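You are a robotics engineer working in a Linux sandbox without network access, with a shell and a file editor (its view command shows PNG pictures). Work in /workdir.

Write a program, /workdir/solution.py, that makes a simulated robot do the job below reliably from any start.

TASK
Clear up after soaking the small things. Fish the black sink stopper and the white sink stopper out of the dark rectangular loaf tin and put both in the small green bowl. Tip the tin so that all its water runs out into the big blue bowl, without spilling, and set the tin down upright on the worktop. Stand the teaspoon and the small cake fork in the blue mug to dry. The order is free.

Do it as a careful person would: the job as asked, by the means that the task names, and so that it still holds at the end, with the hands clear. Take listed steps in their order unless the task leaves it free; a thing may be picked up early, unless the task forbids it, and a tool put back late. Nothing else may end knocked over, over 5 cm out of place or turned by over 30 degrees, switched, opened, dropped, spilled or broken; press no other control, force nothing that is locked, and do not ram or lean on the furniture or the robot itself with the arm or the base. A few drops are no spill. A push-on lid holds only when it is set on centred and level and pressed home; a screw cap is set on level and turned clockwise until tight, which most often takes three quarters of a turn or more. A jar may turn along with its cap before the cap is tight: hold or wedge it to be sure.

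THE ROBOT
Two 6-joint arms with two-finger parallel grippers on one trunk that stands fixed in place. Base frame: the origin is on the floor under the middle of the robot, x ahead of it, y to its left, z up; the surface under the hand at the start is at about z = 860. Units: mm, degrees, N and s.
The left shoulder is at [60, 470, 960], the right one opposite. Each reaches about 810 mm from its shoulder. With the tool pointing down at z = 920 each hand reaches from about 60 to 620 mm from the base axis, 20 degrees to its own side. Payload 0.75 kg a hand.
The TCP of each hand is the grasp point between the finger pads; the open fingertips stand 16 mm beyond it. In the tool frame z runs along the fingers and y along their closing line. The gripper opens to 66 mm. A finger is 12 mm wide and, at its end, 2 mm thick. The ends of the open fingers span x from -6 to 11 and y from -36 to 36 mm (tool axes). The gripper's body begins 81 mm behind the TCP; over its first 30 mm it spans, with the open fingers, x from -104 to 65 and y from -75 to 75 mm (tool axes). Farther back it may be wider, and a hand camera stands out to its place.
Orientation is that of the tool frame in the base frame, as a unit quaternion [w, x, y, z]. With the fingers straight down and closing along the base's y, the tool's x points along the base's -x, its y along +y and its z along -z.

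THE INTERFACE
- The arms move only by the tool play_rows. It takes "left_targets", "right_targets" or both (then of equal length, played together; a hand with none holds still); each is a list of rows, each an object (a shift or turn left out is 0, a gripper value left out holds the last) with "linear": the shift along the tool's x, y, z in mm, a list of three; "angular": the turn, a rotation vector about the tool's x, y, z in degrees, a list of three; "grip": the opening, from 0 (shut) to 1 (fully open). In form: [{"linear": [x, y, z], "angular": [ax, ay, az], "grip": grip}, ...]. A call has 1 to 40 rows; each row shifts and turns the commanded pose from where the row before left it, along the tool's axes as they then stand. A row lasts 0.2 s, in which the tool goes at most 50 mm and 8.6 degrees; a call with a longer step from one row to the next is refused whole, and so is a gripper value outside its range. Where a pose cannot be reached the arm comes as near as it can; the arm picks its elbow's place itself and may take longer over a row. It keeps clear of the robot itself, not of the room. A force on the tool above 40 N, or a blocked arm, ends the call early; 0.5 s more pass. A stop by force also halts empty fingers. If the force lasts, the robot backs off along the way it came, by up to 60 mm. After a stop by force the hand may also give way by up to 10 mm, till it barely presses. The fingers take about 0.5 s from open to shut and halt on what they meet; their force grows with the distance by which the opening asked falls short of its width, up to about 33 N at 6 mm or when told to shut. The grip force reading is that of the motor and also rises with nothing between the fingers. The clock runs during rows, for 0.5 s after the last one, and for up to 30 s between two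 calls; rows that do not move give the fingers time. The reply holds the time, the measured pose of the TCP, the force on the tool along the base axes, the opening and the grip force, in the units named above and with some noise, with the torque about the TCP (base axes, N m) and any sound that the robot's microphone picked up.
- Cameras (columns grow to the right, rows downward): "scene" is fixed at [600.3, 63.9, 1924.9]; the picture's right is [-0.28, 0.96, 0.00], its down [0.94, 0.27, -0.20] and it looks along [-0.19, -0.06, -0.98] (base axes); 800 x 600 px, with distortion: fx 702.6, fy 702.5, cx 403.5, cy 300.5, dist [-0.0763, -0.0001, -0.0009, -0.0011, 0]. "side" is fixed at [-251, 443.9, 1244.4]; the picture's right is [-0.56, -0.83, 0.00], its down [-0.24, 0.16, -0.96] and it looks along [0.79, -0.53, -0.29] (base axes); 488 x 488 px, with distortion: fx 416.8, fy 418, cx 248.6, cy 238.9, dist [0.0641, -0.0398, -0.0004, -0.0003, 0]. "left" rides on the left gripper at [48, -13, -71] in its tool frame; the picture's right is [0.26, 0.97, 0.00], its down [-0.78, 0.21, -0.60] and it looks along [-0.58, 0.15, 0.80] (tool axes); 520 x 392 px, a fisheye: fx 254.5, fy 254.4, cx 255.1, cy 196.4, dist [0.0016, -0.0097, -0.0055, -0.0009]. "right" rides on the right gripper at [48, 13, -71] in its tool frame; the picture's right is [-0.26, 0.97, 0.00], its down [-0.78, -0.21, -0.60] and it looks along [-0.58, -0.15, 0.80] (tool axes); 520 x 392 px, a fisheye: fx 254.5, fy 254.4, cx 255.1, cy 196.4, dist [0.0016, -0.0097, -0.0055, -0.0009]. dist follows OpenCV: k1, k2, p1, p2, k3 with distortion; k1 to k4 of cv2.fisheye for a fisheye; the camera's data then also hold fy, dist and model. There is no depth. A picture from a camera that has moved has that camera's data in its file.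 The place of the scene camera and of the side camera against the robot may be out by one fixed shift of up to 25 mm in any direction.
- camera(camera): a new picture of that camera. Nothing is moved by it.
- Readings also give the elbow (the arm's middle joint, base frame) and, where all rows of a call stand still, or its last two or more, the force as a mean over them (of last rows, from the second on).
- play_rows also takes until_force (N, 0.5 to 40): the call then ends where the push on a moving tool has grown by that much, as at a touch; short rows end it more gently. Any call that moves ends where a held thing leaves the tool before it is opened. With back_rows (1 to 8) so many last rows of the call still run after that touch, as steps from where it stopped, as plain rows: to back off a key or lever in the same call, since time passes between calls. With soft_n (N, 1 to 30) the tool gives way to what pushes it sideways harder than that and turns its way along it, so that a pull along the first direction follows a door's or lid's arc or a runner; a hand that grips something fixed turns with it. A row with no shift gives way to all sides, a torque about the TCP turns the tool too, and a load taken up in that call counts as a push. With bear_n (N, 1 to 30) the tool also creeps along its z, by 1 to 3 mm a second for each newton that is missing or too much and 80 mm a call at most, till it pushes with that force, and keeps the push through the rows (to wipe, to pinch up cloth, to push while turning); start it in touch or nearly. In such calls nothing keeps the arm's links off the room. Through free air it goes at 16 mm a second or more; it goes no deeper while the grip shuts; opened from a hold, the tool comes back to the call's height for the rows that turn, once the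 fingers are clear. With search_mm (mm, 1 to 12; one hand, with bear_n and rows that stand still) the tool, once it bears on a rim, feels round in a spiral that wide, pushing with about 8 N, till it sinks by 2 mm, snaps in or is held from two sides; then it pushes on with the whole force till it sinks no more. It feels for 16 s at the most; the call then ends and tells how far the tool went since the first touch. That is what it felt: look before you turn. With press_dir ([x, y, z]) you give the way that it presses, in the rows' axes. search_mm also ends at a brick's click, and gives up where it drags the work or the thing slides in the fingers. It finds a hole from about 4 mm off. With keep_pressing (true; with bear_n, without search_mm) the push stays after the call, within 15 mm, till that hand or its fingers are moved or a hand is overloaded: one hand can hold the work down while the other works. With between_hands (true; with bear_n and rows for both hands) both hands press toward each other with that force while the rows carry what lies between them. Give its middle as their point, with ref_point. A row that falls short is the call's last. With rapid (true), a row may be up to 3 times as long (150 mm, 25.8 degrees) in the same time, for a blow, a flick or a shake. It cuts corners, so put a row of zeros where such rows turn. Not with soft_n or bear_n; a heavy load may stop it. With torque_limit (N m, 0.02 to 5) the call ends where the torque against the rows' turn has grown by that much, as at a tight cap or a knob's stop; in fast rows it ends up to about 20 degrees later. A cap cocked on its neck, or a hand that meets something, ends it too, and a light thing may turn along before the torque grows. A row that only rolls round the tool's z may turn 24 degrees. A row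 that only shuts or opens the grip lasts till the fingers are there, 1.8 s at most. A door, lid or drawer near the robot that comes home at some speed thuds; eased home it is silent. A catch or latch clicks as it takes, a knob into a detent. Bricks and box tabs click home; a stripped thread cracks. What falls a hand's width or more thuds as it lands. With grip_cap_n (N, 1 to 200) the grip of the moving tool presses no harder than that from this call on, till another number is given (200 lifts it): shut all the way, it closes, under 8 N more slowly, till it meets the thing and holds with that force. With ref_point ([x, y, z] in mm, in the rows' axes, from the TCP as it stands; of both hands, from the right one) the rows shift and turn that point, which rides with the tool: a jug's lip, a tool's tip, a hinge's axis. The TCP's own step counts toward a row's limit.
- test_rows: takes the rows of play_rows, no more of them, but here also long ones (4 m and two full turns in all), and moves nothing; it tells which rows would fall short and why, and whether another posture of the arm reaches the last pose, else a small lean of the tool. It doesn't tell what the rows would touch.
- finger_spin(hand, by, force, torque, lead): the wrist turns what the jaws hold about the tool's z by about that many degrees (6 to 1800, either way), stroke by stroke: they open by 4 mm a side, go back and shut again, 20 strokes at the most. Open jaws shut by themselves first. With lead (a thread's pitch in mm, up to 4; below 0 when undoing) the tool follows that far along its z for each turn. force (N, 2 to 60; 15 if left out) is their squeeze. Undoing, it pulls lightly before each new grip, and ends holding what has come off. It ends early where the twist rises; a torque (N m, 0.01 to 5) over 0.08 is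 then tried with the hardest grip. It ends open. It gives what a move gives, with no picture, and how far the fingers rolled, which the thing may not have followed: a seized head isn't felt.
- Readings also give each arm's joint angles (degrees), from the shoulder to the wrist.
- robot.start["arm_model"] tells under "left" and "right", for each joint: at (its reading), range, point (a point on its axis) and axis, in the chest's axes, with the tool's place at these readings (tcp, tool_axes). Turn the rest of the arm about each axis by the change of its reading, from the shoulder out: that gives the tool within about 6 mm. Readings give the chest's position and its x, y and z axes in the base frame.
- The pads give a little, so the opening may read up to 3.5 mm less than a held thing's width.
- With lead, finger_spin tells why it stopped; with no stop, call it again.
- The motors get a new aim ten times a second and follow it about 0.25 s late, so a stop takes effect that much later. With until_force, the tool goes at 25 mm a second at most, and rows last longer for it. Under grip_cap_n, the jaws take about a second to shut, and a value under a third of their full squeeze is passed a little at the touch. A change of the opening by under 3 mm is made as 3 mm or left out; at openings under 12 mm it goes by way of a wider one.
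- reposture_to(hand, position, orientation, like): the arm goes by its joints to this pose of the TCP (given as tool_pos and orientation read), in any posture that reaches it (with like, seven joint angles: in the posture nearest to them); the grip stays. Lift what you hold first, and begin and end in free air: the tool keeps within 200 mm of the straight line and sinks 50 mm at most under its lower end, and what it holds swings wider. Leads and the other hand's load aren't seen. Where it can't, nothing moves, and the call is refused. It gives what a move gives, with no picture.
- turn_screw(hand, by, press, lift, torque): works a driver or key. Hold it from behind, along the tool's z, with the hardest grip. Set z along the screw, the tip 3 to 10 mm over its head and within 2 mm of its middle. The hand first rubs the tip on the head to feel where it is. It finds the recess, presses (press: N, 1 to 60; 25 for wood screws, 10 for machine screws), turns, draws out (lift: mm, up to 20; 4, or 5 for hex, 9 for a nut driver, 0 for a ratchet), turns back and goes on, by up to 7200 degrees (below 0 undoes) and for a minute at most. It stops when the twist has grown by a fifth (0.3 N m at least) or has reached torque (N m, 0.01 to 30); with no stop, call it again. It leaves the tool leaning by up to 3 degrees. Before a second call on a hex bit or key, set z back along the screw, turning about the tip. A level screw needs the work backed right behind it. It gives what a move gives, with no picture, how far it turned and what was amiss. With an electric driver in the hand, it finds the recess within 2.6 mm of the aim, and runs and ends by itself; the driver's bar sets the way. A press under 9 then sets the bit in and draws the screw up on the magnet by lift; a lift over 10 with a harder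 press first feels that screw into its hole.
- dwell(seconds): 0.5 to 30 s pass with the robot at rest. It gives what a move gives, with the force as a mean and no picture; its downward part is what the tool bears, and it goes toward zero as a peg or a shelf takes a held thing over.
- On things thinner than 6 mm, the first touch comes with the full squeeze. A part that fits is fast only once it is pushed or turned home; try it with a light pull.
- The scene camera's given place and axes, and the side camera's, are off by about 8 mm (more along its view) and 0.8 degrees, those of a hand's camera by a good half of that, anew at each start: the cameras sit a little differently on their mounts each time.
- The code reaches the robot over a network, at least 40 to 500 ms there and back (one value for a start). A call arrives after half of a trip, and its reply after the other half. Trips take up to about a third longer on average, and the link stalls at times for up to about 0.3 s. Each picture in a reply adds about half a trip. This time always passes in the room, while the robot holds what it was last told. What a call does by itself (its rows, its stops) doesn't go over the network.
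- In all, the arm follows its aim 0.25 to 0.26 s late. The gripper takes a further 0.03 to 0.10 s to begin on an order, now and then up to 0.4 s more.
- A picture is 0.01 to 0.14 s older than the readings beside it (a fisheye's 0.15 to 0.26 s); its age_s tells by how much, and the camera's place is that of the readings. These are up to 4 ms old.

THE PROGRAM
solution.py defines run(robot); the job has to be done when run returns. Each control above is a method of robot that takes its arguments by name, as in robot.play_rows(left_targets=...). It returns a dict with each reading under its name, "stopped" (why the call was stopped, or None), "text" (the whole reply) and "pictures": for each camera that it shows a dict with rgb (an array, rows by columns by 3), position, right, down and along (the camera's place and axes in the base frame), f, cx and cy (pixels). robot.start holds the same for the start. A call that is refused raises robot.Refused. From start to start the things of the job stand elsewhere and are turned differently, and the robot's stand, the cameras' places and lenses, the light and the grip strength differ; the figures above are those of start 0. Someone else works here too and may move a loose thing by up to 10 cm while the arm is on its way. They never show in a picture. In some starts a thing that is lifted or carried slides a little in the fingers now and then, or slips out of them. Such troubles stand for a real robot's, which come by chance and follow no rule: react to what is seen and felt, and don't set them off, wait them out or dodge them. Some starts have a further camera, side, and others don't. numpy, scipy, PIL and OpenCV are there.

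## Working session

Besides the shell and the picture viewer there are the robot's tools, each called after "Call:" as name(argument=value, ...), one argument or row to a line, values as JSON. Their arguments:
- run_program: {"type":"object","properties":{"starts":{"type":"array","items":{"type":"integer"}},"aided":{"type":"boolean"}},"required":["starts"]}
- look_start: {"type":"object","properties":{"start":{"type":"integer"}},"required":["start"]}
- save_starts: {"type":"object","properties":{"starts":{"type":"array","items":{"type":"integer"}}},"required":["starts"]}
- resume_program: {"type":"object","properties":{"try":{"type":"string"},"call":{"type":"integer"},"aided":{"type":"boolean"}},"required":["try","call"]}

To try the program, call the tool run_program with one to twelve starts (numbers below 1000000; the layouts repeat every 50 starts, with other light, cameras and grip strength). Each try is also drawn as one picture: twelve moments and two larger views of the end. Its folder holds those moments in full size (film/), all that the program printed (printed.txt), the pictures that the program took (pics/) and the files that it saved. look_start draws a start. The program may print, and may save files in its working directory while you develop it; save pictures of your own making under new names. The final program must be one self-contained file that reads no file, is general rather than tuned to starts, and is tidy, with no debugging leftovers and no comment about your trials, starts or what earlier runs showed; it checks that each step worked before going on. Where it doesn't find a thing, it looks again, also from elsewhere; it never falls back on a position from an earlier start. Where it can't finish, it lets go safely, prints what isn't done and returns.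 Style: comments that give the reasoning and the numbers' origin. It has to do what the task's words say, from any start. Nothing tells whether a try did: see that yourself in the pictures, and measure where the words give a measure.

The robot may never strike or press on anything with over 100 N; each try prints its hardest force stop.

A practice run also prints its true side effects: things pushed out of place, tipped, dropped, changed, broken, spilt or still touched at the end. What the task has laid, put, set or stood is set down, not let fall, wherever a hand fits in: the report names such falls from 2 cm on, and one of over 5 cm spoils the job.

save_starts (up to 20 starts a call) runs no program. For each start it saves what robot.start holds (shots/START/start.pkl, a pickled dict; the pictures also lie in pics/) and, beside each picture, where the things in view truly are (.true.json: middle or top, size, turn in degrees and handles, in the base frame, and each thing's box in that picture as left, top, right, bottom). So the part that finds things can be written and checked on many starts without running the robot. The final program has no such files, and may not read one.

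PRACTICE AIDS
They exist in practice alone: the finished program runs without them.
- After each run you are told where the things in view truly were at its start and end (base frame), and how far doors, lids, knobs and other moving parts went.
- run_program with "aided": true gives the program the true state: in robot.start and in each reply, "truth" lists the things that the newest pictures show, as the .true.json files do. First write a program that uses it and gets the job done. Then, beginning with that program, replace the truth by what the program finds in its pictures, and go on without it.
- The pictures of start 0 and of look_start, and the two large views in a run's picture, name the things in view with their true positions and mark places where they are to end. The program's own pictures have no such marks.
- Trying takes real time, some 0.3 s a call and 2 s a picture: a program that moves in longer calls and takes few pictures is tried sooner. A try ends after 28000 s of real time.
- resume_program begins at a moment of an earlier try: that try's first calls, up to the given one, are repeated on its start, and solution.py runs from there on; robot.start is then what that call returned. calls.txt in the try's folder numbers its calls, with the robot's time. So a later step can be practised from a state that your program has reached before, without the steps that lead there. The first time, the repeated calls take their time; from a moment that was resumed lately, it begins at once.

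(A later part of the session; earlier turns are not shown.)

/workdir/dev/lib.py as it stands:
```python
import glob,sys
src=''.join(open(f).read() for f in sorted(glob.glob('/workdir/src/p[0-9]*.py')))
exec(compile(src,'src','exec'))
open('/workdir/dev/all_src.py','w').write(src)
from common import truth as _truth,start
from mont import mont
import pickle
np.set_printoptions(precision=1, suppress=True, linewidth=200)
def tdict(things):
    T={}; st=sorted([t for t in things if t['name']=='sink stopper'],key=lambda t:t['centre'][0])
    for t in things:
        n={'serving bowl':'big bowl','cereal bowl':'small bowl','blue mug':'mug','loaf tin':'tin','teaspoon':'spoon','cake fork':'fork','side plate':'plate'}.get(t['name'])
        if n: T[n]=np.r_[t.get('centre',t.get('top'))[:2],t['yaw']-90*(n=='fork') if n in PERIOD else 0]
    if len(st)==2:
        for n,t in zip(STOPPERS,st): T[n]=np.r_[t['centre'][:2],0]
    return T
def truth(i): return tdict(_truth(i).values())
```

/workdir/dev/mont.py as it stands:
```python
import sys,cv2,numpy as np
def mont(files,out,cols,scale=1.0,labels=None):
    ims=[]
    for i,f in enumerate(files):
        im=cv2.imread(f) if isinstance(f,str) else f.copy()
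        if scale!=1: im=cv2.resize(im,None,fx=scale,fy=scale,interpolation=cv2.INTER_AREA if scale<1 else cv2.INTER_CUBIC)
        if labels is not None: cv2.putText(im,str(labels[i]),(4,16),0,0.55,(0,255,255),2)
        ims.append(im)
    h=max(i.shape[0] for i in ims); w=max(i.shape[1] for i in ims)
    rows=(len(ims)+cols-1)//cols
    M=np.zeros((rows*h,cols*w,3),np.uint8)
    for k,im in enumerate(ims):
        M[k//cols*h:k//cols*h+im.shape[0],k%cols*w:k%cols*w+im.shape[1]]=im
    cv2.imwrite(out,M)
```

Call:
run_program(
  starts=[5,7,11,13,14,15,16,17,18,19],
  aided=true,
)

```text
start 5: the program ran to its end; ended at 616 s after 284 calls; force stops 0; side effects: none; picture: runs/022_start5/film.png
truly, at the start (base frame, mm): sink stopper middle [530.0, 280.0, 877.0], turned -90.0 degrees; cereal bowl middle [450.0, 70.0, 894.0], turned -90.0 degrees; sink stopper middle [630.0, 280.0, 877.0], turned -90.0 degrees; loaf tin middle [580.0, 280.0, 895.0], turned 0.0 degrees; serving bowl middle [645.0, 70.0, 910.0], turned -90.0 degrees; dark worktop top [710.0, 50.0, 860.0], turned -90.0 degrees; teaspoon middle [445.0, -141.0, 867.0], turned -82.0 degrees; blue mug top [553.0, -124.0, 867.0], turned -107.0 degrees; cake fork middle [540.0, -339.0, 863.0], turned 0.0 degrees; tumbler middle [480.0, -700.0, 906.0], turned -90.0 degrees
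truly, at the end (base frame, mm): sink stopper middle [463.0, 83.0, 884.0], turned -105.0 degrees; cereal bowl middle [450.0, 70.0, 894.0], turned -90.0 degrees; sink stopper middle [434.0, 53.0, 889.0], turned -52.0 degrees; loaf tin middle [583.0, 290.0, 895.0], turned 1.0 degrees; serving bowl middle [645.0, 70.0, 910.0], turned -90.0 degrees; dark worktop top [710.0, 50.0, 860.0], turned -90.0 degrees; teaspoon middle [563.0, -131.0, 923.0], turned 166.0 degrees; blue mug top [553.0, -124.0, 867.0], turned -107.0 degrees; cake fork middle [576.0, -125.0, 932.0], turned -98.0 degrees; tumbler middle [480.0, -700.0, 906.0], turned -90.0 degrees
truly, parts that move: kitchen scale tare button slides from 0 (shut) to 2 (open) mm: -0 at the start, -0 to -0 on the way, -0 at the end; toaster browning dial turns from 0 (shut) to 250 (open) degrees: 100 at the start, 100 to 100 on the way, 100 at the end; right base cupboard door turns from 0 (shut) to 108 (open) degrees: 0 at the start, 0 to 0 on the way, 0 at the end; toaster cancel button slides from 0 (shut) to 2 (open) mm: -0 at the start, -0 to -0 on the way, -0 at the end; toaster lever slides from 0 (shut) to 76 (open) mm: -0 at the start, -0 to -0 on the way, -0 at the end; kettle lid turns from 0 (shut) to 82 (open) degrees: -0 at the start, -0 to -0 on the way, -0 at the end; kettle switch turns from 0 (shut) to 14 (open) degrees: 0 at the start, 0 to 0 on the way, 0 at the end; top drawer slides from 0 (shut) to 595 (open) mm: 0 at the start, 0 to 0 on the way, 0 at the end
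white stopper: the white stopper isn't where it was
spoon: the fingers didn't get hold of the spoon
spoon: it has slipped out of the right hand
spoon: the spoon has moved
spoon: the spoon has moved
fork: the fork has moved
fork: the fingers didn't get hold of the fork
All done.

start 7: the program ran to its end; ended at 379 s after 186 calls; force stops 0; side effects: none; picture: runs/022_start7/film.png
truly, at the start (base frame, mm): sink stopper middle [480.0, 380.0, 877.0], turned -90.0 degrees; cereal bowl middle [379.0, 118.0, 894.0], turned -180.0 degrees; sink stopper middle [580.0, 380.0, 877.0], turned -90.0 degrees; loaf tin middle [530.0, 380.0, 895.0], turned 0.0 degrees; serving bowl middle [595.0, 170.0, 910.0], turned -90.0 degrees; dark worktop top [660.0, 150.0, 860.0], turned -90.0 degrees; teaspoon middle [402.0, -164.0, 867.0], turned 43.0 degrees; blue mug top [494.0, -30.0, 867.0], turned 171.0 degrees; cake fork middle [490.0, -239.0, 863.0], turned 0.0 degrees; tumbler middle [430.0, -600.0, 906.0], turned -90.0 degrees; kitchen scale middle [610.0, -580.0, 869.0], turned -90.0 degrees; mug middle [476.0, -27.0, 907.0], turned 171.0 degrees
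truly, at the end (base frame, mm): sink stopper middle [392.0, 130.0, 884.0], turned -127.0 degrees; cereal bowl middle [379.0, 118.0, 894.0], turned -180.0 degrees; sink stopper middle [362.0, 103.0, 890.0], turned -124.0 degrees; loaf tin middle [532.0, 390.0, 895.0], turned 0.0 degrees; serving bowl middle [595.0, 170.0, 910.0], turned -90.0 degrees; dark worktop top [660.0, 150.0, 860.0], turned -90.0 degrees; teaspoon middle [510.0, -6.0, 935.0], turned -101.0 degrees; blue mug top [494.0, -30.0, 867.0], turned 171.0 degrees; cake fork middle [520.0, -33.0, 934.0], turned -82.0 degrees; tumbler middle [430.0, -600.0, 906.0], turned -90.0 degrees
truly, parts that move: kitchen scale tare button slides from 0 (shut) to 2 (open) mm: -0 at the start, -0 to -0 on the way, -0 at the end; right base cupboard door turns from 0 (shut) to 108 (open) degrees: 0 at the start, 0 to 0 on the way, 0 at the end; toaster browning dial turns from 0 (shut) to 250 (open) degrees: 100 at the start, 100 to 100 on the way, 100 at the end; toaster lever slides from 0 (shut) to 76 (open) mm: -0 at the start, -0 to -0 on the way, -0 at the end; toaster cancel button slides from 0 (shut) to 2 (open) mm: -0 at the start, -0 to -0 on the way, -0 at the end; kettle lid turns from 0 (shut) to 82 (open) degrees: -0 at the start, -0 to -0 on the way, -0 at the end; kettle switch turns from 0 (shut) to 14 (open) degrees: 0 at the start, 0 to 0 on the way, 0 at the end
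All done.

start 11: the program ran to its end; ended at 354 s after 185 calls; force stops 0; side effects: none; picture: runs/022_start11/film.png
truly, at the start (base frame, mm): sink stopper middle [480.0, 280.0, 877.0], turned -90.0 degrees; cereal bowl middle [367.0, -17.0, 894.0], turned -11.0 degrees; sink stopper middle [580.0, 280.0, 877.0], turned -90.0 degrees; loaf tin middle [530.0, 280.0, 895.0], turned 0.0 degrees; serving bowl middle [595.0, 70.0, 910.0], turned -90.0 degrees; dark worktop top [660.0, 50.0, 860.0], turned -90.0 degrees; teaspoon middle [385.0, -184.0, 867.0], turned 46.0 degrees; blue mug top [550.0, -110.0, 867.0], turned 0.0 degrees; cake fork middle [490.0, -339.0, 863.0], turned 0.0 degrees; tumbler middle [430.0, -700.0, 906.0], turned -90.0 degrees; kitchen scale tare button middle [524.0, -735.0, 879.0], slid to -0.0 (shut 0.0, open 2.0)
truly, at the end (base frame, mm): sink stopper middle [380.0, -6.0, 884.0], turned 179.0 degrees; cereal bowl middle [367.0, -17.0, 894.0], turned -11.0 degrees; sink stopper middle [349.0, -29.0, 889.0], turned -149.0 degrees; loaf tin middle [533.0, 297.0, 895.0], turned 1.0 degrees; serving bowl middle [595.0, 70.0, 910.0], turned -90.0 degrees; dark worktop top [660.0, 50.0, 860.0], turned -90.0 degrees; teaspoon middle [571.0, -103.0, 931.0], turned -165.0 degrees; blue mug top [550.0, -110.0, 867.0], turned 0.0 degrees; cake fork middle [562.0, -106.0, 928.0], turned -78.0 degrees; tumbler middle [430.0, -700.0, 906.0], turned -90.0 degrees; kitchen scale tare button middle [524.0, -735.0, 879.0], slid to -0.0 (shut 0.0, open 2.0)
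truly, parts that move: kitchen scale tare button slides from 0 (shut) to 2 (open) mm: -0 at the start, -0 to -0 on the way, -0 at the end; toaster browning dial turns from 0 (shut) to 250 (open) degrees: 100 at the start, 100 to 100 on the way, 100 at the end; right base cupboard door turns from 0 (shut) to 108 (open) degrees: 0 at the start, 0 to 0 on the way, 0 at the end; toaster cancel button slides from 0 (shut) to 2 (open) mm: -0 at the start, -0 to -0 on the way, -0 at the end; toaster lever slides from 0 (shut) to 76 (open) mm: -0 at the start, -0 to -0 on the way, -0 at the end; kettle lid turns from 0 (shut) to 82 (open) degrees: -0 at the start, -0 to -0 on the way, -0 at the end; kettle switch turns from 0 (shut) to 14 (open) degrees: 0 at the start, 0 to 0 on the way, 0 at the end
All done.

start 13: the program ran to its end; ended at 332 s after 187 calls; force stops 0; side effects: none; picture: runs/022_start13/film.png
truly, at the start (base frame, mm): sink stopper middle [480.0, 380.0, 877.0], turned -90.0 degrees; cereal bowl middle [355.0, 191.0, 894.0], turned -16.0 degrees; sink stopper middle [580.0, 380.0, 877.0], turned -90.0 degrees; loaf tin middle [530.0, 380.0, 895.0], turned 0.0 degrees; serving bowl middle [595.0, 170.0, 910.0], turned -90.0 degrees; dark worktop top [660.0, 150.0, 860.0], turned -90.0 degrees; teaspoon middle [411.0, -75.0, 867.0], turned 30.0 degrees; blue mug top [550.0, -10.0, 867.0], turned 0.0 degrees; cake fork middle [490.0, -239.0, 863.0], turned 0.0 degrees; tumbler middle [430.0, -600.0, 906.0], turned -90.0 degrees; kitchen scale tare button middle [524.0, -635.0, 879.0], slid to -0.0 (shut 0.0, open 2.0); kitchen scale middle [610.0, -580.0, 869.0], turned -90.0 degrees
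truly, at the end (base frame, mm): sink stopper middle [367.0, 204.0, 884.0], turned -134.0 degrees; cereal bowl middle [355.0, 191.0, 894.0], turned -16.0 degrees; sink stopper middle [339.0, 174.0, 890.0], turned -118.0 degrees; loaf tin middle [531.0, 399.0, 895.0], turned 0.0 degrees; serving bowl middle [595.0, 170.0, 910.0], turned -90.0 degrees; dark worktop top [660.0, 150.0, 860.0], turned -90.0 degrees; teaspoon middle [556.0, 10.0, 931.0], turned -110.0 degrees; blue mug top [550.0, -10.0, 867.0], turned 0.0 degrees; cake fork middle [557.0, 0.0, 928.0], turned -17.0 degrees; tumbler middle [430.0, -600.0, 906.0], turned -90.0 degrees; kitchen scale tare button middle [524.0, -635.0, 879.0], slid to -0.0 (shut 0.0, open 2.0); kitchen scale middle [610.0, -580.0, 869.0], turned -90.0 degrees
truly, parts that move: kitchen scale tare button slides from 0 (shut) to 2 (open) mm: -0 at the start, -0 to -0 on the way, -0 at the end; right base cupboard door turns from 0 (shut) to 108 (open) degrees: 0 at the start, 0 to 0 on the way, 0 at the end; toaster browning dial turns from 0 (shut) to 250 (open) degrees: 100 at the start, 100 to 100 on the way, 100 at the end; toaster lever slides from 0 (shut) to 76 (open) mm: -0 at the start, -0 to -0 on the way, -0 at the end; toaster cancel button slides from 0 (shut) to 2 (open) mm: -0 at the start, -0 to -0 on the way, -0 at the end; kettle lid turns from 0 (shut) to 82 (open) degrees: -0 at the start, -0 to -0 on the way, -0 at the end; kettle switch turns from 0 (shut) to 14 (open) degrees: 0 at the start, 0 to 0 on the way, 0 at the end
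All done.

start 14: the program ran to its end; ended at 354 s after 185 calls; force stops 0; side effects: none; picture: runs/022_start14/film.png
truly, at the start (base frame, mm): sink stopper middle [530.0, 280.0, 877.0], turned -90.0 degrees; cereal bowl middle [450.0, 70.0, 894.0], turned -90.0 degrees; sink stopper middle [630.0, 280.0, 877.0], turned -90.0 degrees; loaf tin middle [580.0, 280.0, 895.0], turned 0.0 degrees; serving bowl middle [645.0, 70.0, 910.0], turned -90.0 degrees; dark worktop top [710.0, 50.0, 860.0], turned -90.0 degrees; teaspoon middle [409.0, -182.0, 867.0], turned 107.0 degrees; blue mug top [600.0, -110.0, 867.0], turned 0.0 degrees; cake fork middle [540.0, -339.0, 863.0], turned 0.0 degrees; tumbler middle [480.0, -700.0, 906.0], turned -90.0 degrees
truly, at the end (base frame, mm): sink stopper middle [463.0, 84.0, 884.0], turned -91.0 degrees; cereal bowl middle [450.0, 70.0, 894.0], turned -90.0 degrees; sink stopper middle [433.0, 55.0, 889.0], turned -166.0 degrees; loaf tin middle [587.0, 289.0, 895.0], turned 2.0 degrees; serving bowl middle [645.0, 70.0, 910.0], turned -90.0 degrees; dark worktop top [710.0, 50.0, 860.0], turned -90.0 degrees; teaspoon middle [615.0, -89.0, 933.0], turned -126.0 degrees; blue mug top [600.0, -110.0, 867.0], turned 0.0 degrees; cake fork middle [620.0, -106.0, 931.0], turned -57.0 degrees; tumbler middle [480.0, -700.0, 906.0], turned -90.0 degrees
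truly, parts that move: kitchen scale tare button slides from 0 (shut) to 2 (open) mm: -0 at the start, -0 to -0 on the way, -0 at the end; toaster browning dial turns from 0 (shut) to 250 (open) degrees: 100 at the start, 100 to 100 on the way, 100 at the end; right base cupboard door turns from 0 (shut) to 108 (open) degrees: 0 at the start, 0 to 0 on the way, 0 at the end; toaster cancel button slides from 0 (shut) to 2 (open) mm: -0 at the start, -0 to -0 on the way, -0 at the end; toaster lever slides from 0 (shut) to 76 (open) mm: -0 at the start, -0 to -0 on the way, -0 at the end; kettle lid turns from 0 (shut) to 82 (open) degrees: -0 at the start, -0 to -0 on the way, -0 at the end; kettle switch turns from 0 (shut) to 14 (open) degrees: 0 at the start, 0 to 0 on the way, 0 at the end
All done.

start 15: the program ran to its end; ended at 356 s after 195 calls; force stops 0; side effects: none; picture: runs/022_start15/film.png
truly, at the start (base frame, mm): sink stopper middle [480.0, 380.0, 877.0], turned -90.0 degrees; cereal bowl middle [356.0, 133.0, 894.0], turned 76.0 degrees; sink stopper middle [580.0, 380.0, 877.0], turned -90.0 degrees; loaf tin middle [530.0, 380.0, 895.0], turned 0.0 degrees; serving bowl middle [595.0, 170.0, 910.0], turned -90.0 degrees; dark worktop top [660.0, 150.0, 860.0], turned -90.0 degrees; teaspoon middle [403.0, -25.0, 867.0], turned 38.0 degrees; blue mug top [550.0, -10.0, 867.0], turned 0.0 degrees; cake fork middle [490.0, -239.0, 863.0], turned 0.0 degrees; tumbler middle [430.0, -600.0, 906.0], turned -90.0 degrees; kitchen scale tare button middle [524.0, -635.0, 879.0], slid to -0.0 (shut 0.0, open 2.0); kitchen scale middle [610.0, -580.0, 869.0], turned -90.0 degrees
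truly, at the end (base frame, mm): sink stopper middle [370.0, 145.0, 884.0], turned -139.0 degrees; cereal bowl middle [356.0, 133.0, 894.0], turned 76.0 degrees; sink stopper middle [339.0, 118.0, 889.0], turned -124.0 degrees; loaf tin middle [536.0, 387.0, 895.0], turned 0.0 degrees; serving bowl middle [595.0, 170.0, 910.0], turned -90.0 degrees; dark worktop top [660.0, 150.0, 860.0], turned -90.0 degrees; teaspoon middle [557.0, 12.0, 932.0], turned -116.0 degrees; blue mug top [550.0, -10.0, 867.0], turned 0.0 degrees; cake fork middle [566.0, -3.0, 928.0], turned -45.0 degrees; tumbler middle [430.0, -600.0, 906.0], turned -90.0 degrees; kitchen scale tare button middle [524.0, -635.0, 879.0], slid to -0.0 (shut 0.0, open 2.0)
truly, parts that move: kitchen scale tare button slides from 0 (shut) to 2 (open) mm: -0 at the start, -0 to -0 on the way, -0 at the end; right base cupboard door turns from 0 (shut) to 108 (open) degrees: 0 at the start, 0 to 0 on the way, 0 at the end; toaster browning dial turns from 0 (shut) to 250 (open) degrees: 100 at the start, 100 to 100 on the way, 100 at the end; toaster cancel button slides from 0 (shut) to 2 (open) mm: -0 at the start, -0 to -0 on the way, -0 at the end; toaster lever slides from 0 (shut) to 76 (open) mm: -0 at the start, -0 to -0 on the way, -0 at the end; kettle lid turns from 0 (shut) to 82 (open) degrees: -0 at the start, -0 to -0 on the way, -0 at the end; kettle switch turns from 0 (shut) to 14 (open) degrees: 0 at the start, 0 to 0 on the way, 0 at the end; top drawer slides from 0 (shut) to 595 (open) mm: 0 at the start, 0 to 0 on the way, 0 at the end
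spoon: the spoon isn't where it was
All done.

start 16: the program ran to its end; ended at 332 s after 182 calls; force stops 0; side effects: none; picture: runs/022_start16/film.png
truly, at the start (base frame, mm): sink stopper middle [480.0, 330.0, 877.0], turned -90.0 degrees; cereal bowl middle [359.0, 89.0, 894.0], turned 97.0 degrees; sink stopper middle [580.0, 330.0, 877.0], turned -90.0 degrees; loaf tin middle [530.0, 330.0, 895.0], turned 0.0 degrees; serving bowl middle [595.0, 120.0, 910.0], turned -90.0 degrees; dark worktop top [660.0, 100.0, 860.0], turned -90.0 degrees; teaspoon middle [391.0, -117.0, 867.0], turned 32.0 degrees; blue mug top [550.0, -60.0, 867.0], turned 0.0 degrees; cake fork middle [490.0, -289.0, 863.0], turned 0.0 degrees; tumbler middle [430.0, -650.0, 906.0], turned -90.0 degrees; kitchen scale tare button middle [524.0, -685.0, 879.0], slid to -0.0 (shut 0.0, open 2.0)
truly, at the end (base frame, mm): sink stopper middle [371.0, 101.0, 884.0], turned -152.0 degrees; cereal bowl middle [359.0, 89.0, 894.0], turned 97.0 degrees; sink stopper middle [339.0, 75.0, 890.0], turned 179.0 degrees; loaf tin middle [531.0, 345.0, 895.0], turned 0.0 degrees; serving bowl middle [595.0, 120.0, 910.0], turned -90.0 degrees; dark worktop top [660.0, 100.0, 860.0], turned -90.0 degrees; teaspoon middle [571.0, -53.0, 931.0], turned -160.0 degrees; cake fork middle [558.0, -56.0, 927.0], turned -73.0 degrees; tumbler middle [430.0, -650.0, 906.0], turned -90.0 degrees; kitchen scale tare button middle [524.0, -685.0, 879.0], slid to -0.0 (shut 0.0, open 2.0)
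truly, parts that move: kitchen scale tare button slides from 0 (shut) to 2 (open) mm: -0 at the start, -0 to -0 on the way, -0 at the end; toaster browning dial turns from 0 (shut) to 250 (open) degrees: 100 at the start, 100 to 100 on the way, 100 at the end; right base cupboard door turns from 0 (shut) to 108 (open) degrees: 0 at the start, 0 to 0 on the way, 0 at the end; toaster cancel button slides from 0 (shut) to 2 (open) mm: -0 at the start, -0 to -0 on the way, -0 at the end; toaster lever slides from 0 (shut) to 76 (open) mm: -0 at the start, -0 to -0 on the way, -0 at the end; kettle lid turns from 0 (shut) to 82 (open) degrees: -0 at the start, -0 to -0 on the way, -0 at the end; kettle switch turns from 0 (shut) to 14 (open) degrees: 0 at the start, 0 to 0 on the way, 0 at the end
All done.

start 17: the program ran to its end; ended at 347 s after 191 calls; force stops 0; side effects: none; picture: runs/022_start17/film.png
truly, at the start (base frame, mm): sink stopper middle [430.0, 330.0, 877.0], turned -90.0 degrees; cereal bowl middle [300.0, 73.0, 894.0], turned 173.0 degrees; sink stopper middle [530.0, 330.0, 877.0], turned -90.0 degrees; loaf tin middle [480.0, 330.0, 895.0], turned 0.0 degrees; serving bowl middle [545.0, 120.0, 910.0], turned -90.0 degrees; dark worktop top [610.0, 100.0, 860.0], turned -90.0 degrees; teaspoon middle [345.0, -158.0, 867.0], turned 157.0 degrees; blue mug top [500.0, -60.0, 867.0], turned 0.0 degrees; cake fork middle [440.0, -289.0, 863.0], turned 0.0 degrees; tumbler middle [380.0, -650.0, 906.0], turned -90.0 degrees; kitchen scale tare button middle [474.0, -685.0, 879.0], slid to -0.0 (shut 0.0, open 2.0); kitchen scale middle [560.0, -630.0, 869.0], turned -90.0 degrees
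truly, at the end (base frame, mm): sink stopper middle [315.0, 83.0, 884.0], turned -136.0 degrees; cereal bowl middle [300.0, 73.0, 894.0], turned 173.0 degrees; sink stopper middle [282.0, 62.0, 889.0], turned -53.0 degrees; loaf tin middle [488.0, 347.0, 895.0], turned 1.0 degrees; serving bowl middle [545.0, 120.0, 910.0], turned -90.0 degrees; dark worktop top [610.0, 100.0, 860.0], turned -90.0 degrees; teaspoon middle [521.0, -59.0, 930.0], turned -178.0 degrees; blue mug top [500.0, -60.0, 867.0], turned 0.0 degrees; cake fork middle [512.0, -68.0, 926.0], turned -90.0 degrees; tumbler middle [380.0, -650.0, 906.0], turned -90.0 degrees; kitchen scale tare button middle [474.0, -685.0, 879.0], slid to -0.0 (shut 0.0, open 2.0); kitchen scale middle [560.0, -630.0, 869.0], turned -90.0 degrees
truly, parts that move: kitchen scale tare button slides from 0 (shut) to 2 (open) mm: -0 at the start, -0 to -0 on the way, -0 at the end; toaster browning dial turns from 0 (shut) to 250 (open) degrees: 100 at the start, 100 to 100 on the way, 100 at the end; right base cupboard door turns from 0 (shut) to 108 (open) degrees: 0 at the start, 0 to 0 on the way, 0 at the end; toaster lever slides from 0 (shut) to 76 (open) mm: -0 at the start, -0 to -0 on the way, -0 at the end; toaster cancel button slides from 0 (shut) to 2 (open) mm: -0 at the start, -0 to -0 on the way, -0 at the end; kettle lid turns from 0 (shut) to 82 (open) degrees: -0 at the start, -0 to -0 on the way, -0 at the end; kettle switch turns from 0 (shut) to 14 (open) degrees: 0 at the start, 0 to 0 on the way, 0 at the end; top drawer slides from 0 (shut) to 595 (open) mm: 0 at the start, 0 to 0 on the way, 0 at the end
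white stopper: the white stopper isn't where it was
All done.

start 18: the program ran to its end; ended at 390 s after 198 calls; force stops 0; side effects: none; picture: runs/022_start18/film.png
truly, at the start (base frame, mm): sink stopper middle [430.0, 330.0, 877.0], turned -90.0 degrees; cereal bowl middle [312.0, 120.0, 894.0], turned -112.0 degrees; sink stopper middle [530.0, 330.0, 877.0], turned -90.0 degrees; loaf tin middle [480.0, 330.0, 895.0], turned 0.0 degrees; serving bowl middle [545.0, 120.0, 910.0], turned -90.0 degrees; dark worktop top [610.0, 100.0, 860.0], turned -90.0 degrees; teaspoon middle [327.0, -124.0, 867.0], turned -112.0 degrees; blue mug top [500.0, -60.0, 867.0], turned 0.0 degrees; cake fork middle [440.0, -289.0, 863.0], turned 0.0 degrees; tumbler middle [380.0, -650.0, 906.0], turned -90.0 degrees; kitchen scale middle [560.0, -630.0, 869.0], turned -90.0 degrees
truly, at the end (base frame, mm): sink stopper middle [327.0, 128.0, 884.0], turned -99.0 degrees; cereal bowl middle [312.0, 120.0, 894.0], turned -112.0 degrees; sink stopper middle [291.0, 106.0, 888.0], turned 169.0 degrees; loaf tin middle [481.0, 346.0, 895.0], turned 1.0 degrees; serving bowl middle [545.0, 120.0, 910.0], turned -90.0 degrees; dark worktop top [610.0, 100.0, 860.0], turned -90.0 degrees; teaspoon middle [523.0, -58.0, 931.0], turned -177.0 degrees; blue mug top [500.0, -60.0, 867.0], turned 0.0 degrees; cake fork middle [513.0, -50.0, 928.0], turned -70.0 degrees; tumbler middle [380.0, -650.0, 906.0], turned -90.0 degrees; kitchen scale middle [560.0, -630.0, 869.0], turned -90.0 degrees
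truly, parts that move: toaster browning dial turns from 0 (shut) to 250 (open) degrees: 100 at the start, 100 to 100 on the way, 100 at the end; kitchen scale tare button slides from 0 (shut) to 2 (open) mm: -0 at the start, -0 to -0 on the way, -0 at the end; top drawer slides from 0 (shut) to 595 (open) mm: 0 at the start, 0 to 0 on the way, 0 at the end; right base cupboard door turns from 0 (shut) to 108 (open) degrees: 0 at the start, 0 to 0 on the way, 0 at the end; toaster cancel button slides from 0 (shut) to 2 (open) mm: -0 at the start, -0 to -0 on the way, -0 at the end; toaster lever slides from 0 (shut) to 76 (open) mm: -0 at the start, -0 to -0 on the way, -0 at the end; kettle lid turns from 0 (shut) to 82 (open) degrees: -0 at the start, -0 to -0 on the way, -0 at the end; kettle switch turns from 0 (shut) to 14 (open) degrees: 0 at the start, 0 to 0 on the way, 0 at the end
fork: the fork isn't where it was
All done.

start 19: the program ran to its end; ended at 373 s after 185 calls; force stops 0; side effects: none; picture: runs/022_start19/film.png
truly, at the start (base frame, mm): sink stopper middle [480.0, 330.0, 877.0], turned -90.0 degrees; cereal bowl middle [367.0, 107.0, 894.0], turned 81.0 degrees; sink stopper middle [580.0, 330.0, 877.0], turned -90.0 degrees; loaf tin middle [530.0, 330.0, 895.0], turned 0.0 degrees; serving bowl middle [595.0, 120.0, 910.0], turned -90.0 degrees; dark worktop top [660.0, 100.0, 860.0], turned -90.0 degrees; teaspoon middle [405.0, -171.0, 867.0], turned -80.0 degrees; blue mug top [550.0, -60.0, 867.0], turned 0.0 degrees; cake fork middle [490.0, -289.0, 863.0], turned 0.0 degrees; tumbler middle [430.0, -650.0, 906.0], turned -90.0 degrees; kitchen scale tare button middle [524.0, -685.0, 879.0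], slid to -0.0 (shut 0.0, open 2.0)
truly, at the end (base frame, mm): sink stopper middle [378.0, 121.0, 884.0], turned -150.0 degrees; cereal bowl middle [367.0, 107.0, 894.0], turned 81.0 degrees; sink stopper middle [351.0, 90.0, 889.0], turned 175.0 degrees; loaf tin middle [530.0, 340.0, 895.0], turned 0.0 degrees; serving bowl middle [595.0, 120.0, 910.0], turned -90.0 degrees; dark worktop top [660.0, 100.0, 860.0], turned -90.0 degrees; teaspoon middle [572.0, -58.0, 931.0], turned -172.0 degrees; blue mug top [550.0, -60.0, 867.0], turned 0.0 degrees; cake fork middle [563.0, -58.0, 928.0], turned -81.0 degrees; tumbler middle [430.0, -650.0, 906.0], turned -90.0 degrees; kitchen scale tare button middle [524.0, -685.0, 879.0], slid to -0.0 (shut 0.0, open 2.0)
truly, parts that move: kitchen scale tare button slides from 0 (shut) to 2 (open) mm: -0 at the start, -0 to -0 on the way, -0 at the end; toaster browning dial turns from 0 (shut) to 250 (open) degrees: 100 at the start, 100 to 100 on the way, 100 at the end; right base cupboard door turns from 0 (shut) to 108 (open) degrees: 0 at the start, 0 to 0 on the way, 0 at the end; toaster lever slides from 0 (shut) to 76 (open) mm: -0 at the start, -0 to -0 on the way, -0 at the end; toaster cancel button slides from 0 (shut) to 2 (open) mm: -0 at the start, -0 to -0 on the way, -0 at the end; kettle lid turns from 0 (shut) to 82 (open) degrees: -0 at the start, -0 to -0 on the way, -0 at the end; kettle switch turns from 0 (shut) to 14 (open) degrees: 0 at the start, 0 to 0 on the way, 0 at the end; top drawer slides from 0 (shut) to 595 (open) mm: 0 at the start, 0 to 0 on the way, 0 at the end
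All done.
```

```bash
cd /workdir/dev; python calls.py 022_start5 135 235 teaspoon | cut -c1-190
```

```text
137 do_chore:1302>stand_cut>size_up>swing t291 n18 [405,-125,1054] lag [-2,-2,-3,-1,0,0] q [43,16,71,5,79,123] w 65.9 F [-10,-9,-4] [ 445 -141  867] y-82 t0 
139 do_chore:1302>stand_cut>close_in>glide t294 n11 [432,-110,968] lag [1,-4,-3,-1,0,0] q [47,29,65,-6,80,128] w 26.0 F [-12,-14,-4] [ 445 -141  867] y-82 t0 
141 do_chore:1302>stand_cut>close_in>glide t297 n8 [435,-103,929] lag [3,-2,1,0,0,0] q [47,32,69,-7,74,130] w 26.0 F [3,3,7] [ 445 -141  867] y-82 t0 
143 do_chore:1302>stand_cut>close_in>glide t300 n7 [431,-105,893] lag [1,-1,2,0,0,0] q [47,33,74,-7,68,131] w 26.0 F [3,3,7] [ 445 -141  867] y-82 t0 
145 do_chore:1302>stand_cut>touch_dow>glide t302 n6 [434,-106,879] lag [1,1,5,0,0,0] q [47,35,74,-7,66,131] w 26.2 F [-1,2,10] [ 445 -141  867] y-82 t0 
146 do_chore:1302>stand_cut>touch_dow>glide t304 n4 [434,-106,879] lag [1,1,8,0,0,0] q [47,35,74,-7,66,131] w 26.2 F [-7,-7,10] [ 445 -141  867] y-82 t0 
147 do_chore:1302>stand_cut>touch_dow t305 n1 [434,-106,879] lag [0,0,0,0,0,0] q [47,35,74,-7,66,132] w 26.0 F [-7,-8,2] [ 445 -141  867] y-82 t0 
148 do_chore:1302>stand_cut>take_hold>grip t306 n2 [435,-106,880] lag [1,0,1,0,0,0] q [47,35,74,-8,66,131] w 0.0 F [-6,-6,3] [ 447 -142  867] y-82 t11 
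149 do_chore:1302>stand_cut>take_hold>grip t308 n2 [435,-106,880] lag [1,0,1,0,0,0] q [47,35,74,-8,66,132] w 26.0 F [-2,0,4] [ 449 -142  867] y-82 t13 
150 withdraw:1049>park>rise>glide t311 n13 [414,-127,1037] lag [3,2,-22,-2,1,0] q [47,26,59,-7,93,127] w 26.0 F [3,3,-7] [ 449 -142  867] y-82 t13 
151 withdraw:1049>park>swing t315 n16 [257,-552,1149] lag [4,0,0,0,0,0] q [-26,-25,97,4,107,-2] w 65.9 F [11,-5,9] [ 449 -142  867] y-82 t13 
153 do_chore:1302>stand_cut>size_up>swing t324 n18 [428,-118,1033] lag [-1,-6,-4,-1,0,0] q [37,20,71,19,75,114] w 65.9 F [-15,-12,-5] [ 449 -142  867] y-82 t13 
155 do_chore:1302>stand_cut>close_in>glide t327 n11 [438,-106,968] lag [0,-2,-2,-1,0,0] q [47,38,51,-7,93,126] w 26.0 F [-20,-22,-7] [ 449 -142  867] y-82 t13 
157 do_chore:1302>stand_cut>close_in>glide t330 n8 [441,-102,928] lag [3,0,2,-1,0,0] q [47,39,57,-7,86,127] w 26.0 F [0,1,6] [ 449 -142  867] y-82 t13 
159 do_chore:1302>stand_cut>close_in>glide t333 n7 [439,-103,894] lag [3,0,4,0,-1,0] q [47,40,62,-7,80,129] w 26.0 F [4,6,7] [ 449 -142  867] y-82 t13 
161 do_chore:1302>stand_cut>touch_dow>glide t336 n7 [438,-104,878] lag [2,0,7,0,-1,0] q [47,41,63,-7,78,129] w 26.2 F [12,13,17] [ 449 -142  867] y-82 t13 
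162 do_chore:1302>stand_cut>touch_dow t337 n1 [438,-104,878] lag [0,0,0,0,0,0] q [47,41,63,-7,78,129] w 26.5 F [0,1,7] [ 449 -142  867] y-82 t13 
163 do_chore:1302>stand_cut>take_hold>grip t338 n2 [440,-104,882] lag [1,0,4,0,-1,0] q [47,40,64,-8,78,129] w 1.7 F [-9,-9,6] [ 449 -143  870] y-90 t54 
164 do_chore:1302>stand_cut>bring>rise>glide t342 n14 [403,-142,1038] lag [5,5,-18,-2,1,0] q [47,26,57,-7,100,125] w 1.1 F [18,20,6] [ 410 -182 1025] y-91 t81 
165 do_chore:1302>stand_cut>bring>swing t346 n39 [481,-157,1042] lag [-74,-23,-78,126,-3,-116] q [47,24,65,-27,80,42] w 0.0 F [-3,-2,-1] [ 562 -298  868] y79 t177 stopped in row 14 (right ha
166 withdraw:1049>park>swing t350 n17 [255,-555,1146] lag [2,-3,-3,1,0,0] q [-28,-26,98,5,107,-4] w 65.9 F [10,-4,8] [ 563 -298  868] y79 t176 
168 do_chore:1302>stand_cut>size_up>swing t359 n18 [548,-362,1049] lag [-3,-4,4,0,0,0] q [3,23,63,23,87,-76] w 65.9 F [-22,-2,-8] [ 563 -298  868] y79 t176 
170 do_chore:1302>stand_cut>size_up>swing t366 n27 [523,-314,1043] lag [0,-1,-4,0,1,0] q [17,23,61,3,91,106] w 65.9 F [-13,-5,-10] [ 563 -298  868] y79 t176 
172 do_chore:1302>stand_cut>size_up>swing t372 n27 [515,-356,1033] lag [3,0,-10,0,1,0] q [4,18,75,24,84,-78] w 65.9 F [23,2,5] [ 563 -298  868] y79 t176 
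174 do_chore:1302>stand_cut>close_in>glide t376 n11 [556,-349,975] lag [-2,-1,2,1,0,0] q [4,27,72,25,77,-82] w 26.0 F [-21,-2,-3] [ 563 -298  868] y79 t176 
176 withdraw:1049>park>rise>glide t379 n8 [554,-348,1056] lag [1,0,-4,1,0,0] q [5,27,56,24,92,-77] w 26.0 F [-17,-2,-10] [ 563 -298  868] y79 t176 
177 withdraw:1049>park>swing t383 n18 [257,-556,1145] lag [2,-3,-4,1,0,0] q [-29,-25,98,6,107,-5] w 65.9 F [10,-5,8] [ 563 -298  868] y79 t176 
179 do_chore:1302>stand_cut>size_up>swing t392 n18 [550,-362,1048] lag [-2,-4,4,1,0,0] q [3,24,63,24,87,-76] w 65.9 F [-18,-1,-5] [ 563 -298  868] y79 t176 
181 do_chore:1302>stand_cut>size_up>swing t399 n27 [525,-314,1041] lag [2,-1,-6,1,1,0] q [17,24,61,3,91,106] w 65.9 F [0,-1,-3] [ 563 -298  868] y79 t176 
183 do_chore:1302>stand_cut>size_up>swing t406 n27 [515,-356,1033] lag [3,0,-10,1,1,0] q [4,17,75,24,83,-78] w 65.9 F [18,1,4] [ 563 -298  868] y79 t176 
185 do_chore:1302>stand_cut>close_in>glide t410 n11 [556,-349,976] lag [-2,-1,4,1,0,0] q [4,27,72,25,77,-82] w 26.0 F [-19,-3,-2] [ 563 -298  868] y79 t176 
187 withdraw:1049>park>rise>glide t412 n8 [554,-348,1048] lag [1,0,-10,1,1,0] q [4,27,58,25,91,-77] w 26.0 F [-11,0,-10] [ 563 -298  868] y79 t176 
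188 withdraw:1049>park>swing t417 n18 [257,-555,1145] lag [2,-2,-3,1,-1,0] q [-29,-25,98,6,107,-5] w 65.9 F [10,-6,9] [ 563 -298  868] y79 t176 
190 do_chore:1302>stand_cut>size_up>swing t425 n15 [520,-314,1046] lag [-3,-3,3,1,0,0] q [17,22,63,3,90,106] w 65.9 F [-21,-8,-10] [ 563 -298  868] y79 t176 
192 do_chore:1302>stand_cut>close_in>glide t428 n10 [534,-298,970] lag [-1,-1,3,1,0,0] q [24,32,61,-11,88,115] w 26.0 F [-22,-10,-5] [ 563 -298  868] y79 t176 
194 do_chore:1302>stand_cut>close_in>glide t431 n8 [538,-292,927] lag [2,3,9,1,-1,0] q [25,34,66,-12,81,117] w 26.0 F [4,2,6] [ 563 -298  868] y79 t176 
196 withdraw:1049>park>rise>glide t435 n11 [511,-309,1037] lag [6,1,-11,0,1,0] q [25,27,57,-12,99,112] w 26.0 F [22,10,6] [ 563 -298  868] y79 t176 
197 withdraw:1049>park>swing t438 n14 [256,-556,1146] lag [2,-4,-3,1,0,0] q [-29,-25,98,5,107,-5] w 65.9 F [10,-4,8] [ 563 -298  868] y79 t176 
199 do_chore:1302>stand_cut>size_up>swing t447 n15 [521,-315,1046] lag [-1,-3,2,1,0,0] q [17,22,62,3,90,106] w 65.9 F [-20,-7,-8] [ 563 -298  868] y79 t176 
201 do_chore:1302>stand_cut>close_in>glide t450 n10 [535,-298,971] lag [0,-1,4,1,0,0] q [24,32,61,-11,88,115] w 26.0 F [-7,-4,1] [ 563 -298  868] y79 t176 
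203 do_chore:1302>stand_cut>close_in>glide t453 n8 [539,-295,928] lag [4,1,9,1,-1,0] q [24,34,66,-11,82,116] w 26.0 F [5,2,6] [ 563 -298  868] y79 t176 
205 do_chore:1302>stand_cut>close_in>glide t456 n7 [534,-296,890] lag [4,2,9,1,-1,0] q [25,35,71,-12,76,119] w 26.0 F [5,2,7] [ 563 -298  868] y79 t176 
207 do_chore:1302>stand_cut>touch_dow>glide t459 n6 [535,-296,877] lag [5,3,13,1,-1,0] q [25,36,72,-12,74,119] w 26.2 F [6,4,13] [ 563 -298  868] y79 t176 
208 do_chore:1302>stand_cut>touch_dow t460 n1 [536,-294,879] lag [1,2,2,1,0,0] q [25,36,71,-12,74,119] w 26.0 F [-20,-8,-2] [ 563 -298  868] y79 t176 
209 do_chore:1302>stand_cut>take_hold>grip t461 n2 [537,-294,880] lag [2,2,3,1,0,0] q [25,36,71,-12,74,119] w 0.0 F [-8,-2,1] [ 563 -298  868] y79 t176 
210 do_chore:1302>stand_cut>take_hold>grip t463 n2 [537,-294,880] lag [2,2,3,1,0,0] q [25,36,71,-12,74,119] w 26.0 F [-7,-3,1] [ 563 -298  868] y79 t176 
211 withdraw:1049>park>rise>glide t466 n13 [509,-308,1041] lag [5,2,-11,0,1,0] q [25,26,58,-11,99,112] w 26.0 F [24,10,7] [ 563 -298  868] y79 t176 
212 withdraw:1049>park>swing t470 n14 [256,-555,1144] lag [2,-4,-5,1,0,0] q [-28,-25,98,5,107,-4] w 65.9 F [12,-4,8] [ 563 -298  868] y79 t176 
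214 do_chore:1302>stand_cut>size_up>swing t479 n15 [540,-325,1039] lag [-3,-6,4,0,0,0] q [6,24,65,29,87,95] w 65.9 F [-17,-3,-4] [ 563 -298  868] y79 t176 
216 do_chore:1302>stand_cut>close_in>glide t482 n11 [541,-301,972] lag [0,-2,5,1,0,0] q [19,33,58,0,90,110] w 26.0 F [-22,-8,-6] [ 563 -298  868] y79 t176 
218 do_chore:1302>stand_cut>close_in>glide t485 n8 [543,-296,926] lag [3,1,9,1,-1,0] q [20,35,64,0,83,112] w 26.0 F [5,1,7] [ 563 -298  868] y79 t176 
220 do_chore:1302>stand_cut>close_in>glide t488 n7 [540,-297,891] lag [3,4,9,1,-1,0] q [20,36,69,-1,77,112] w 26.0 F [5,3,7] [ 563 -298  868] y79 t176 
222 do_chore:1302>stand_cut>touch_dow>glide t491 n6 [542,-299,877] lag [4,4,12,1,-1,0] q [20,37,70,0,75,112] w 26.5 F [12,4,16] [ 563 -299  867] y80 t178 
223 do_chore:1302>stand_cut>touch_dow>glide t492 n4 [542,-299,876] lag [5,4,15,1,-1,0] q [20,37,70,0,75,112] w 26.7 F [8,3,18] [ 563 -299  867] y80 t177 
224 do_chore:1302>stand_cut>touch_dow t493 n1 [542,-298,878] lag [1,0,1,0,0,0] q [20,37,70,0,75,112] w 26.0 F [-18,-8,-2] [ 564 -298  868] y81 t176 
225 do_chore:1302>stand_cut>take_hold>grip t494 n2 [543,-298,878] lag [2,1,1,0,0,0] q [20,37,70,0,74,112] w 8.8 F [-17,-6,1] [ 564 -298  868] y81 t176 
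226 do_chore:1302>stand_cut>bring>rise>glide t498 n13 [507,-312,1044] lag [6,2,-12,0,1,-1] q [19,26,57,0,100,110] w 8.8 F [17,6,1] [ 564 -298  868] y81 t176 
227 do_chore:1302>stand_cut>bring>swing t507 n40 [562,-137,1103] lag [4,1,-12,-1,1,-1] q [47,21,79,-74,47,-94] w 8.8 F [12,13,-1] [ 564 -298  868] y81 t176 
229 do_chore:1302>stand_cut>bring>close_in>glide t509 n7 [559,-138,1087] lag [-1,-1,10,1,-1,0] q [47,21,83,-80,46,-84] w 8.8 F [3,3,5] [ 564 -298  868] y81 t176 
232 do_chore:1302>stand_cut>bring>close_in>glide t513 n10 [563,-140,1013] lag [2,0,11,1,-1,-1] q [47,26,89,-90,46,-71] w 8.8 F [1,4,6] [ 564 -298  868] y81 t176 
235 do_chore:1302>stand_cut>bring>close_in>glide t516 n7 [562,-138,978] lag [4,1,11,1,-1,0] q [47,30,91,-95,46,-64] w 8.8 F [3,1,5] [ 564 -298  868] y81 t176 
```

```bash
cd /workdir/dev; python why.py 022_start5,144,1 022_start5,160,1 022_start5,169,1 022_start5,175,1 022_start5,195,1 022_start5,206,1 2>&1 | tail -4
```

```text
ended: End end
ended: End end
ended: End end
ended: End end
```

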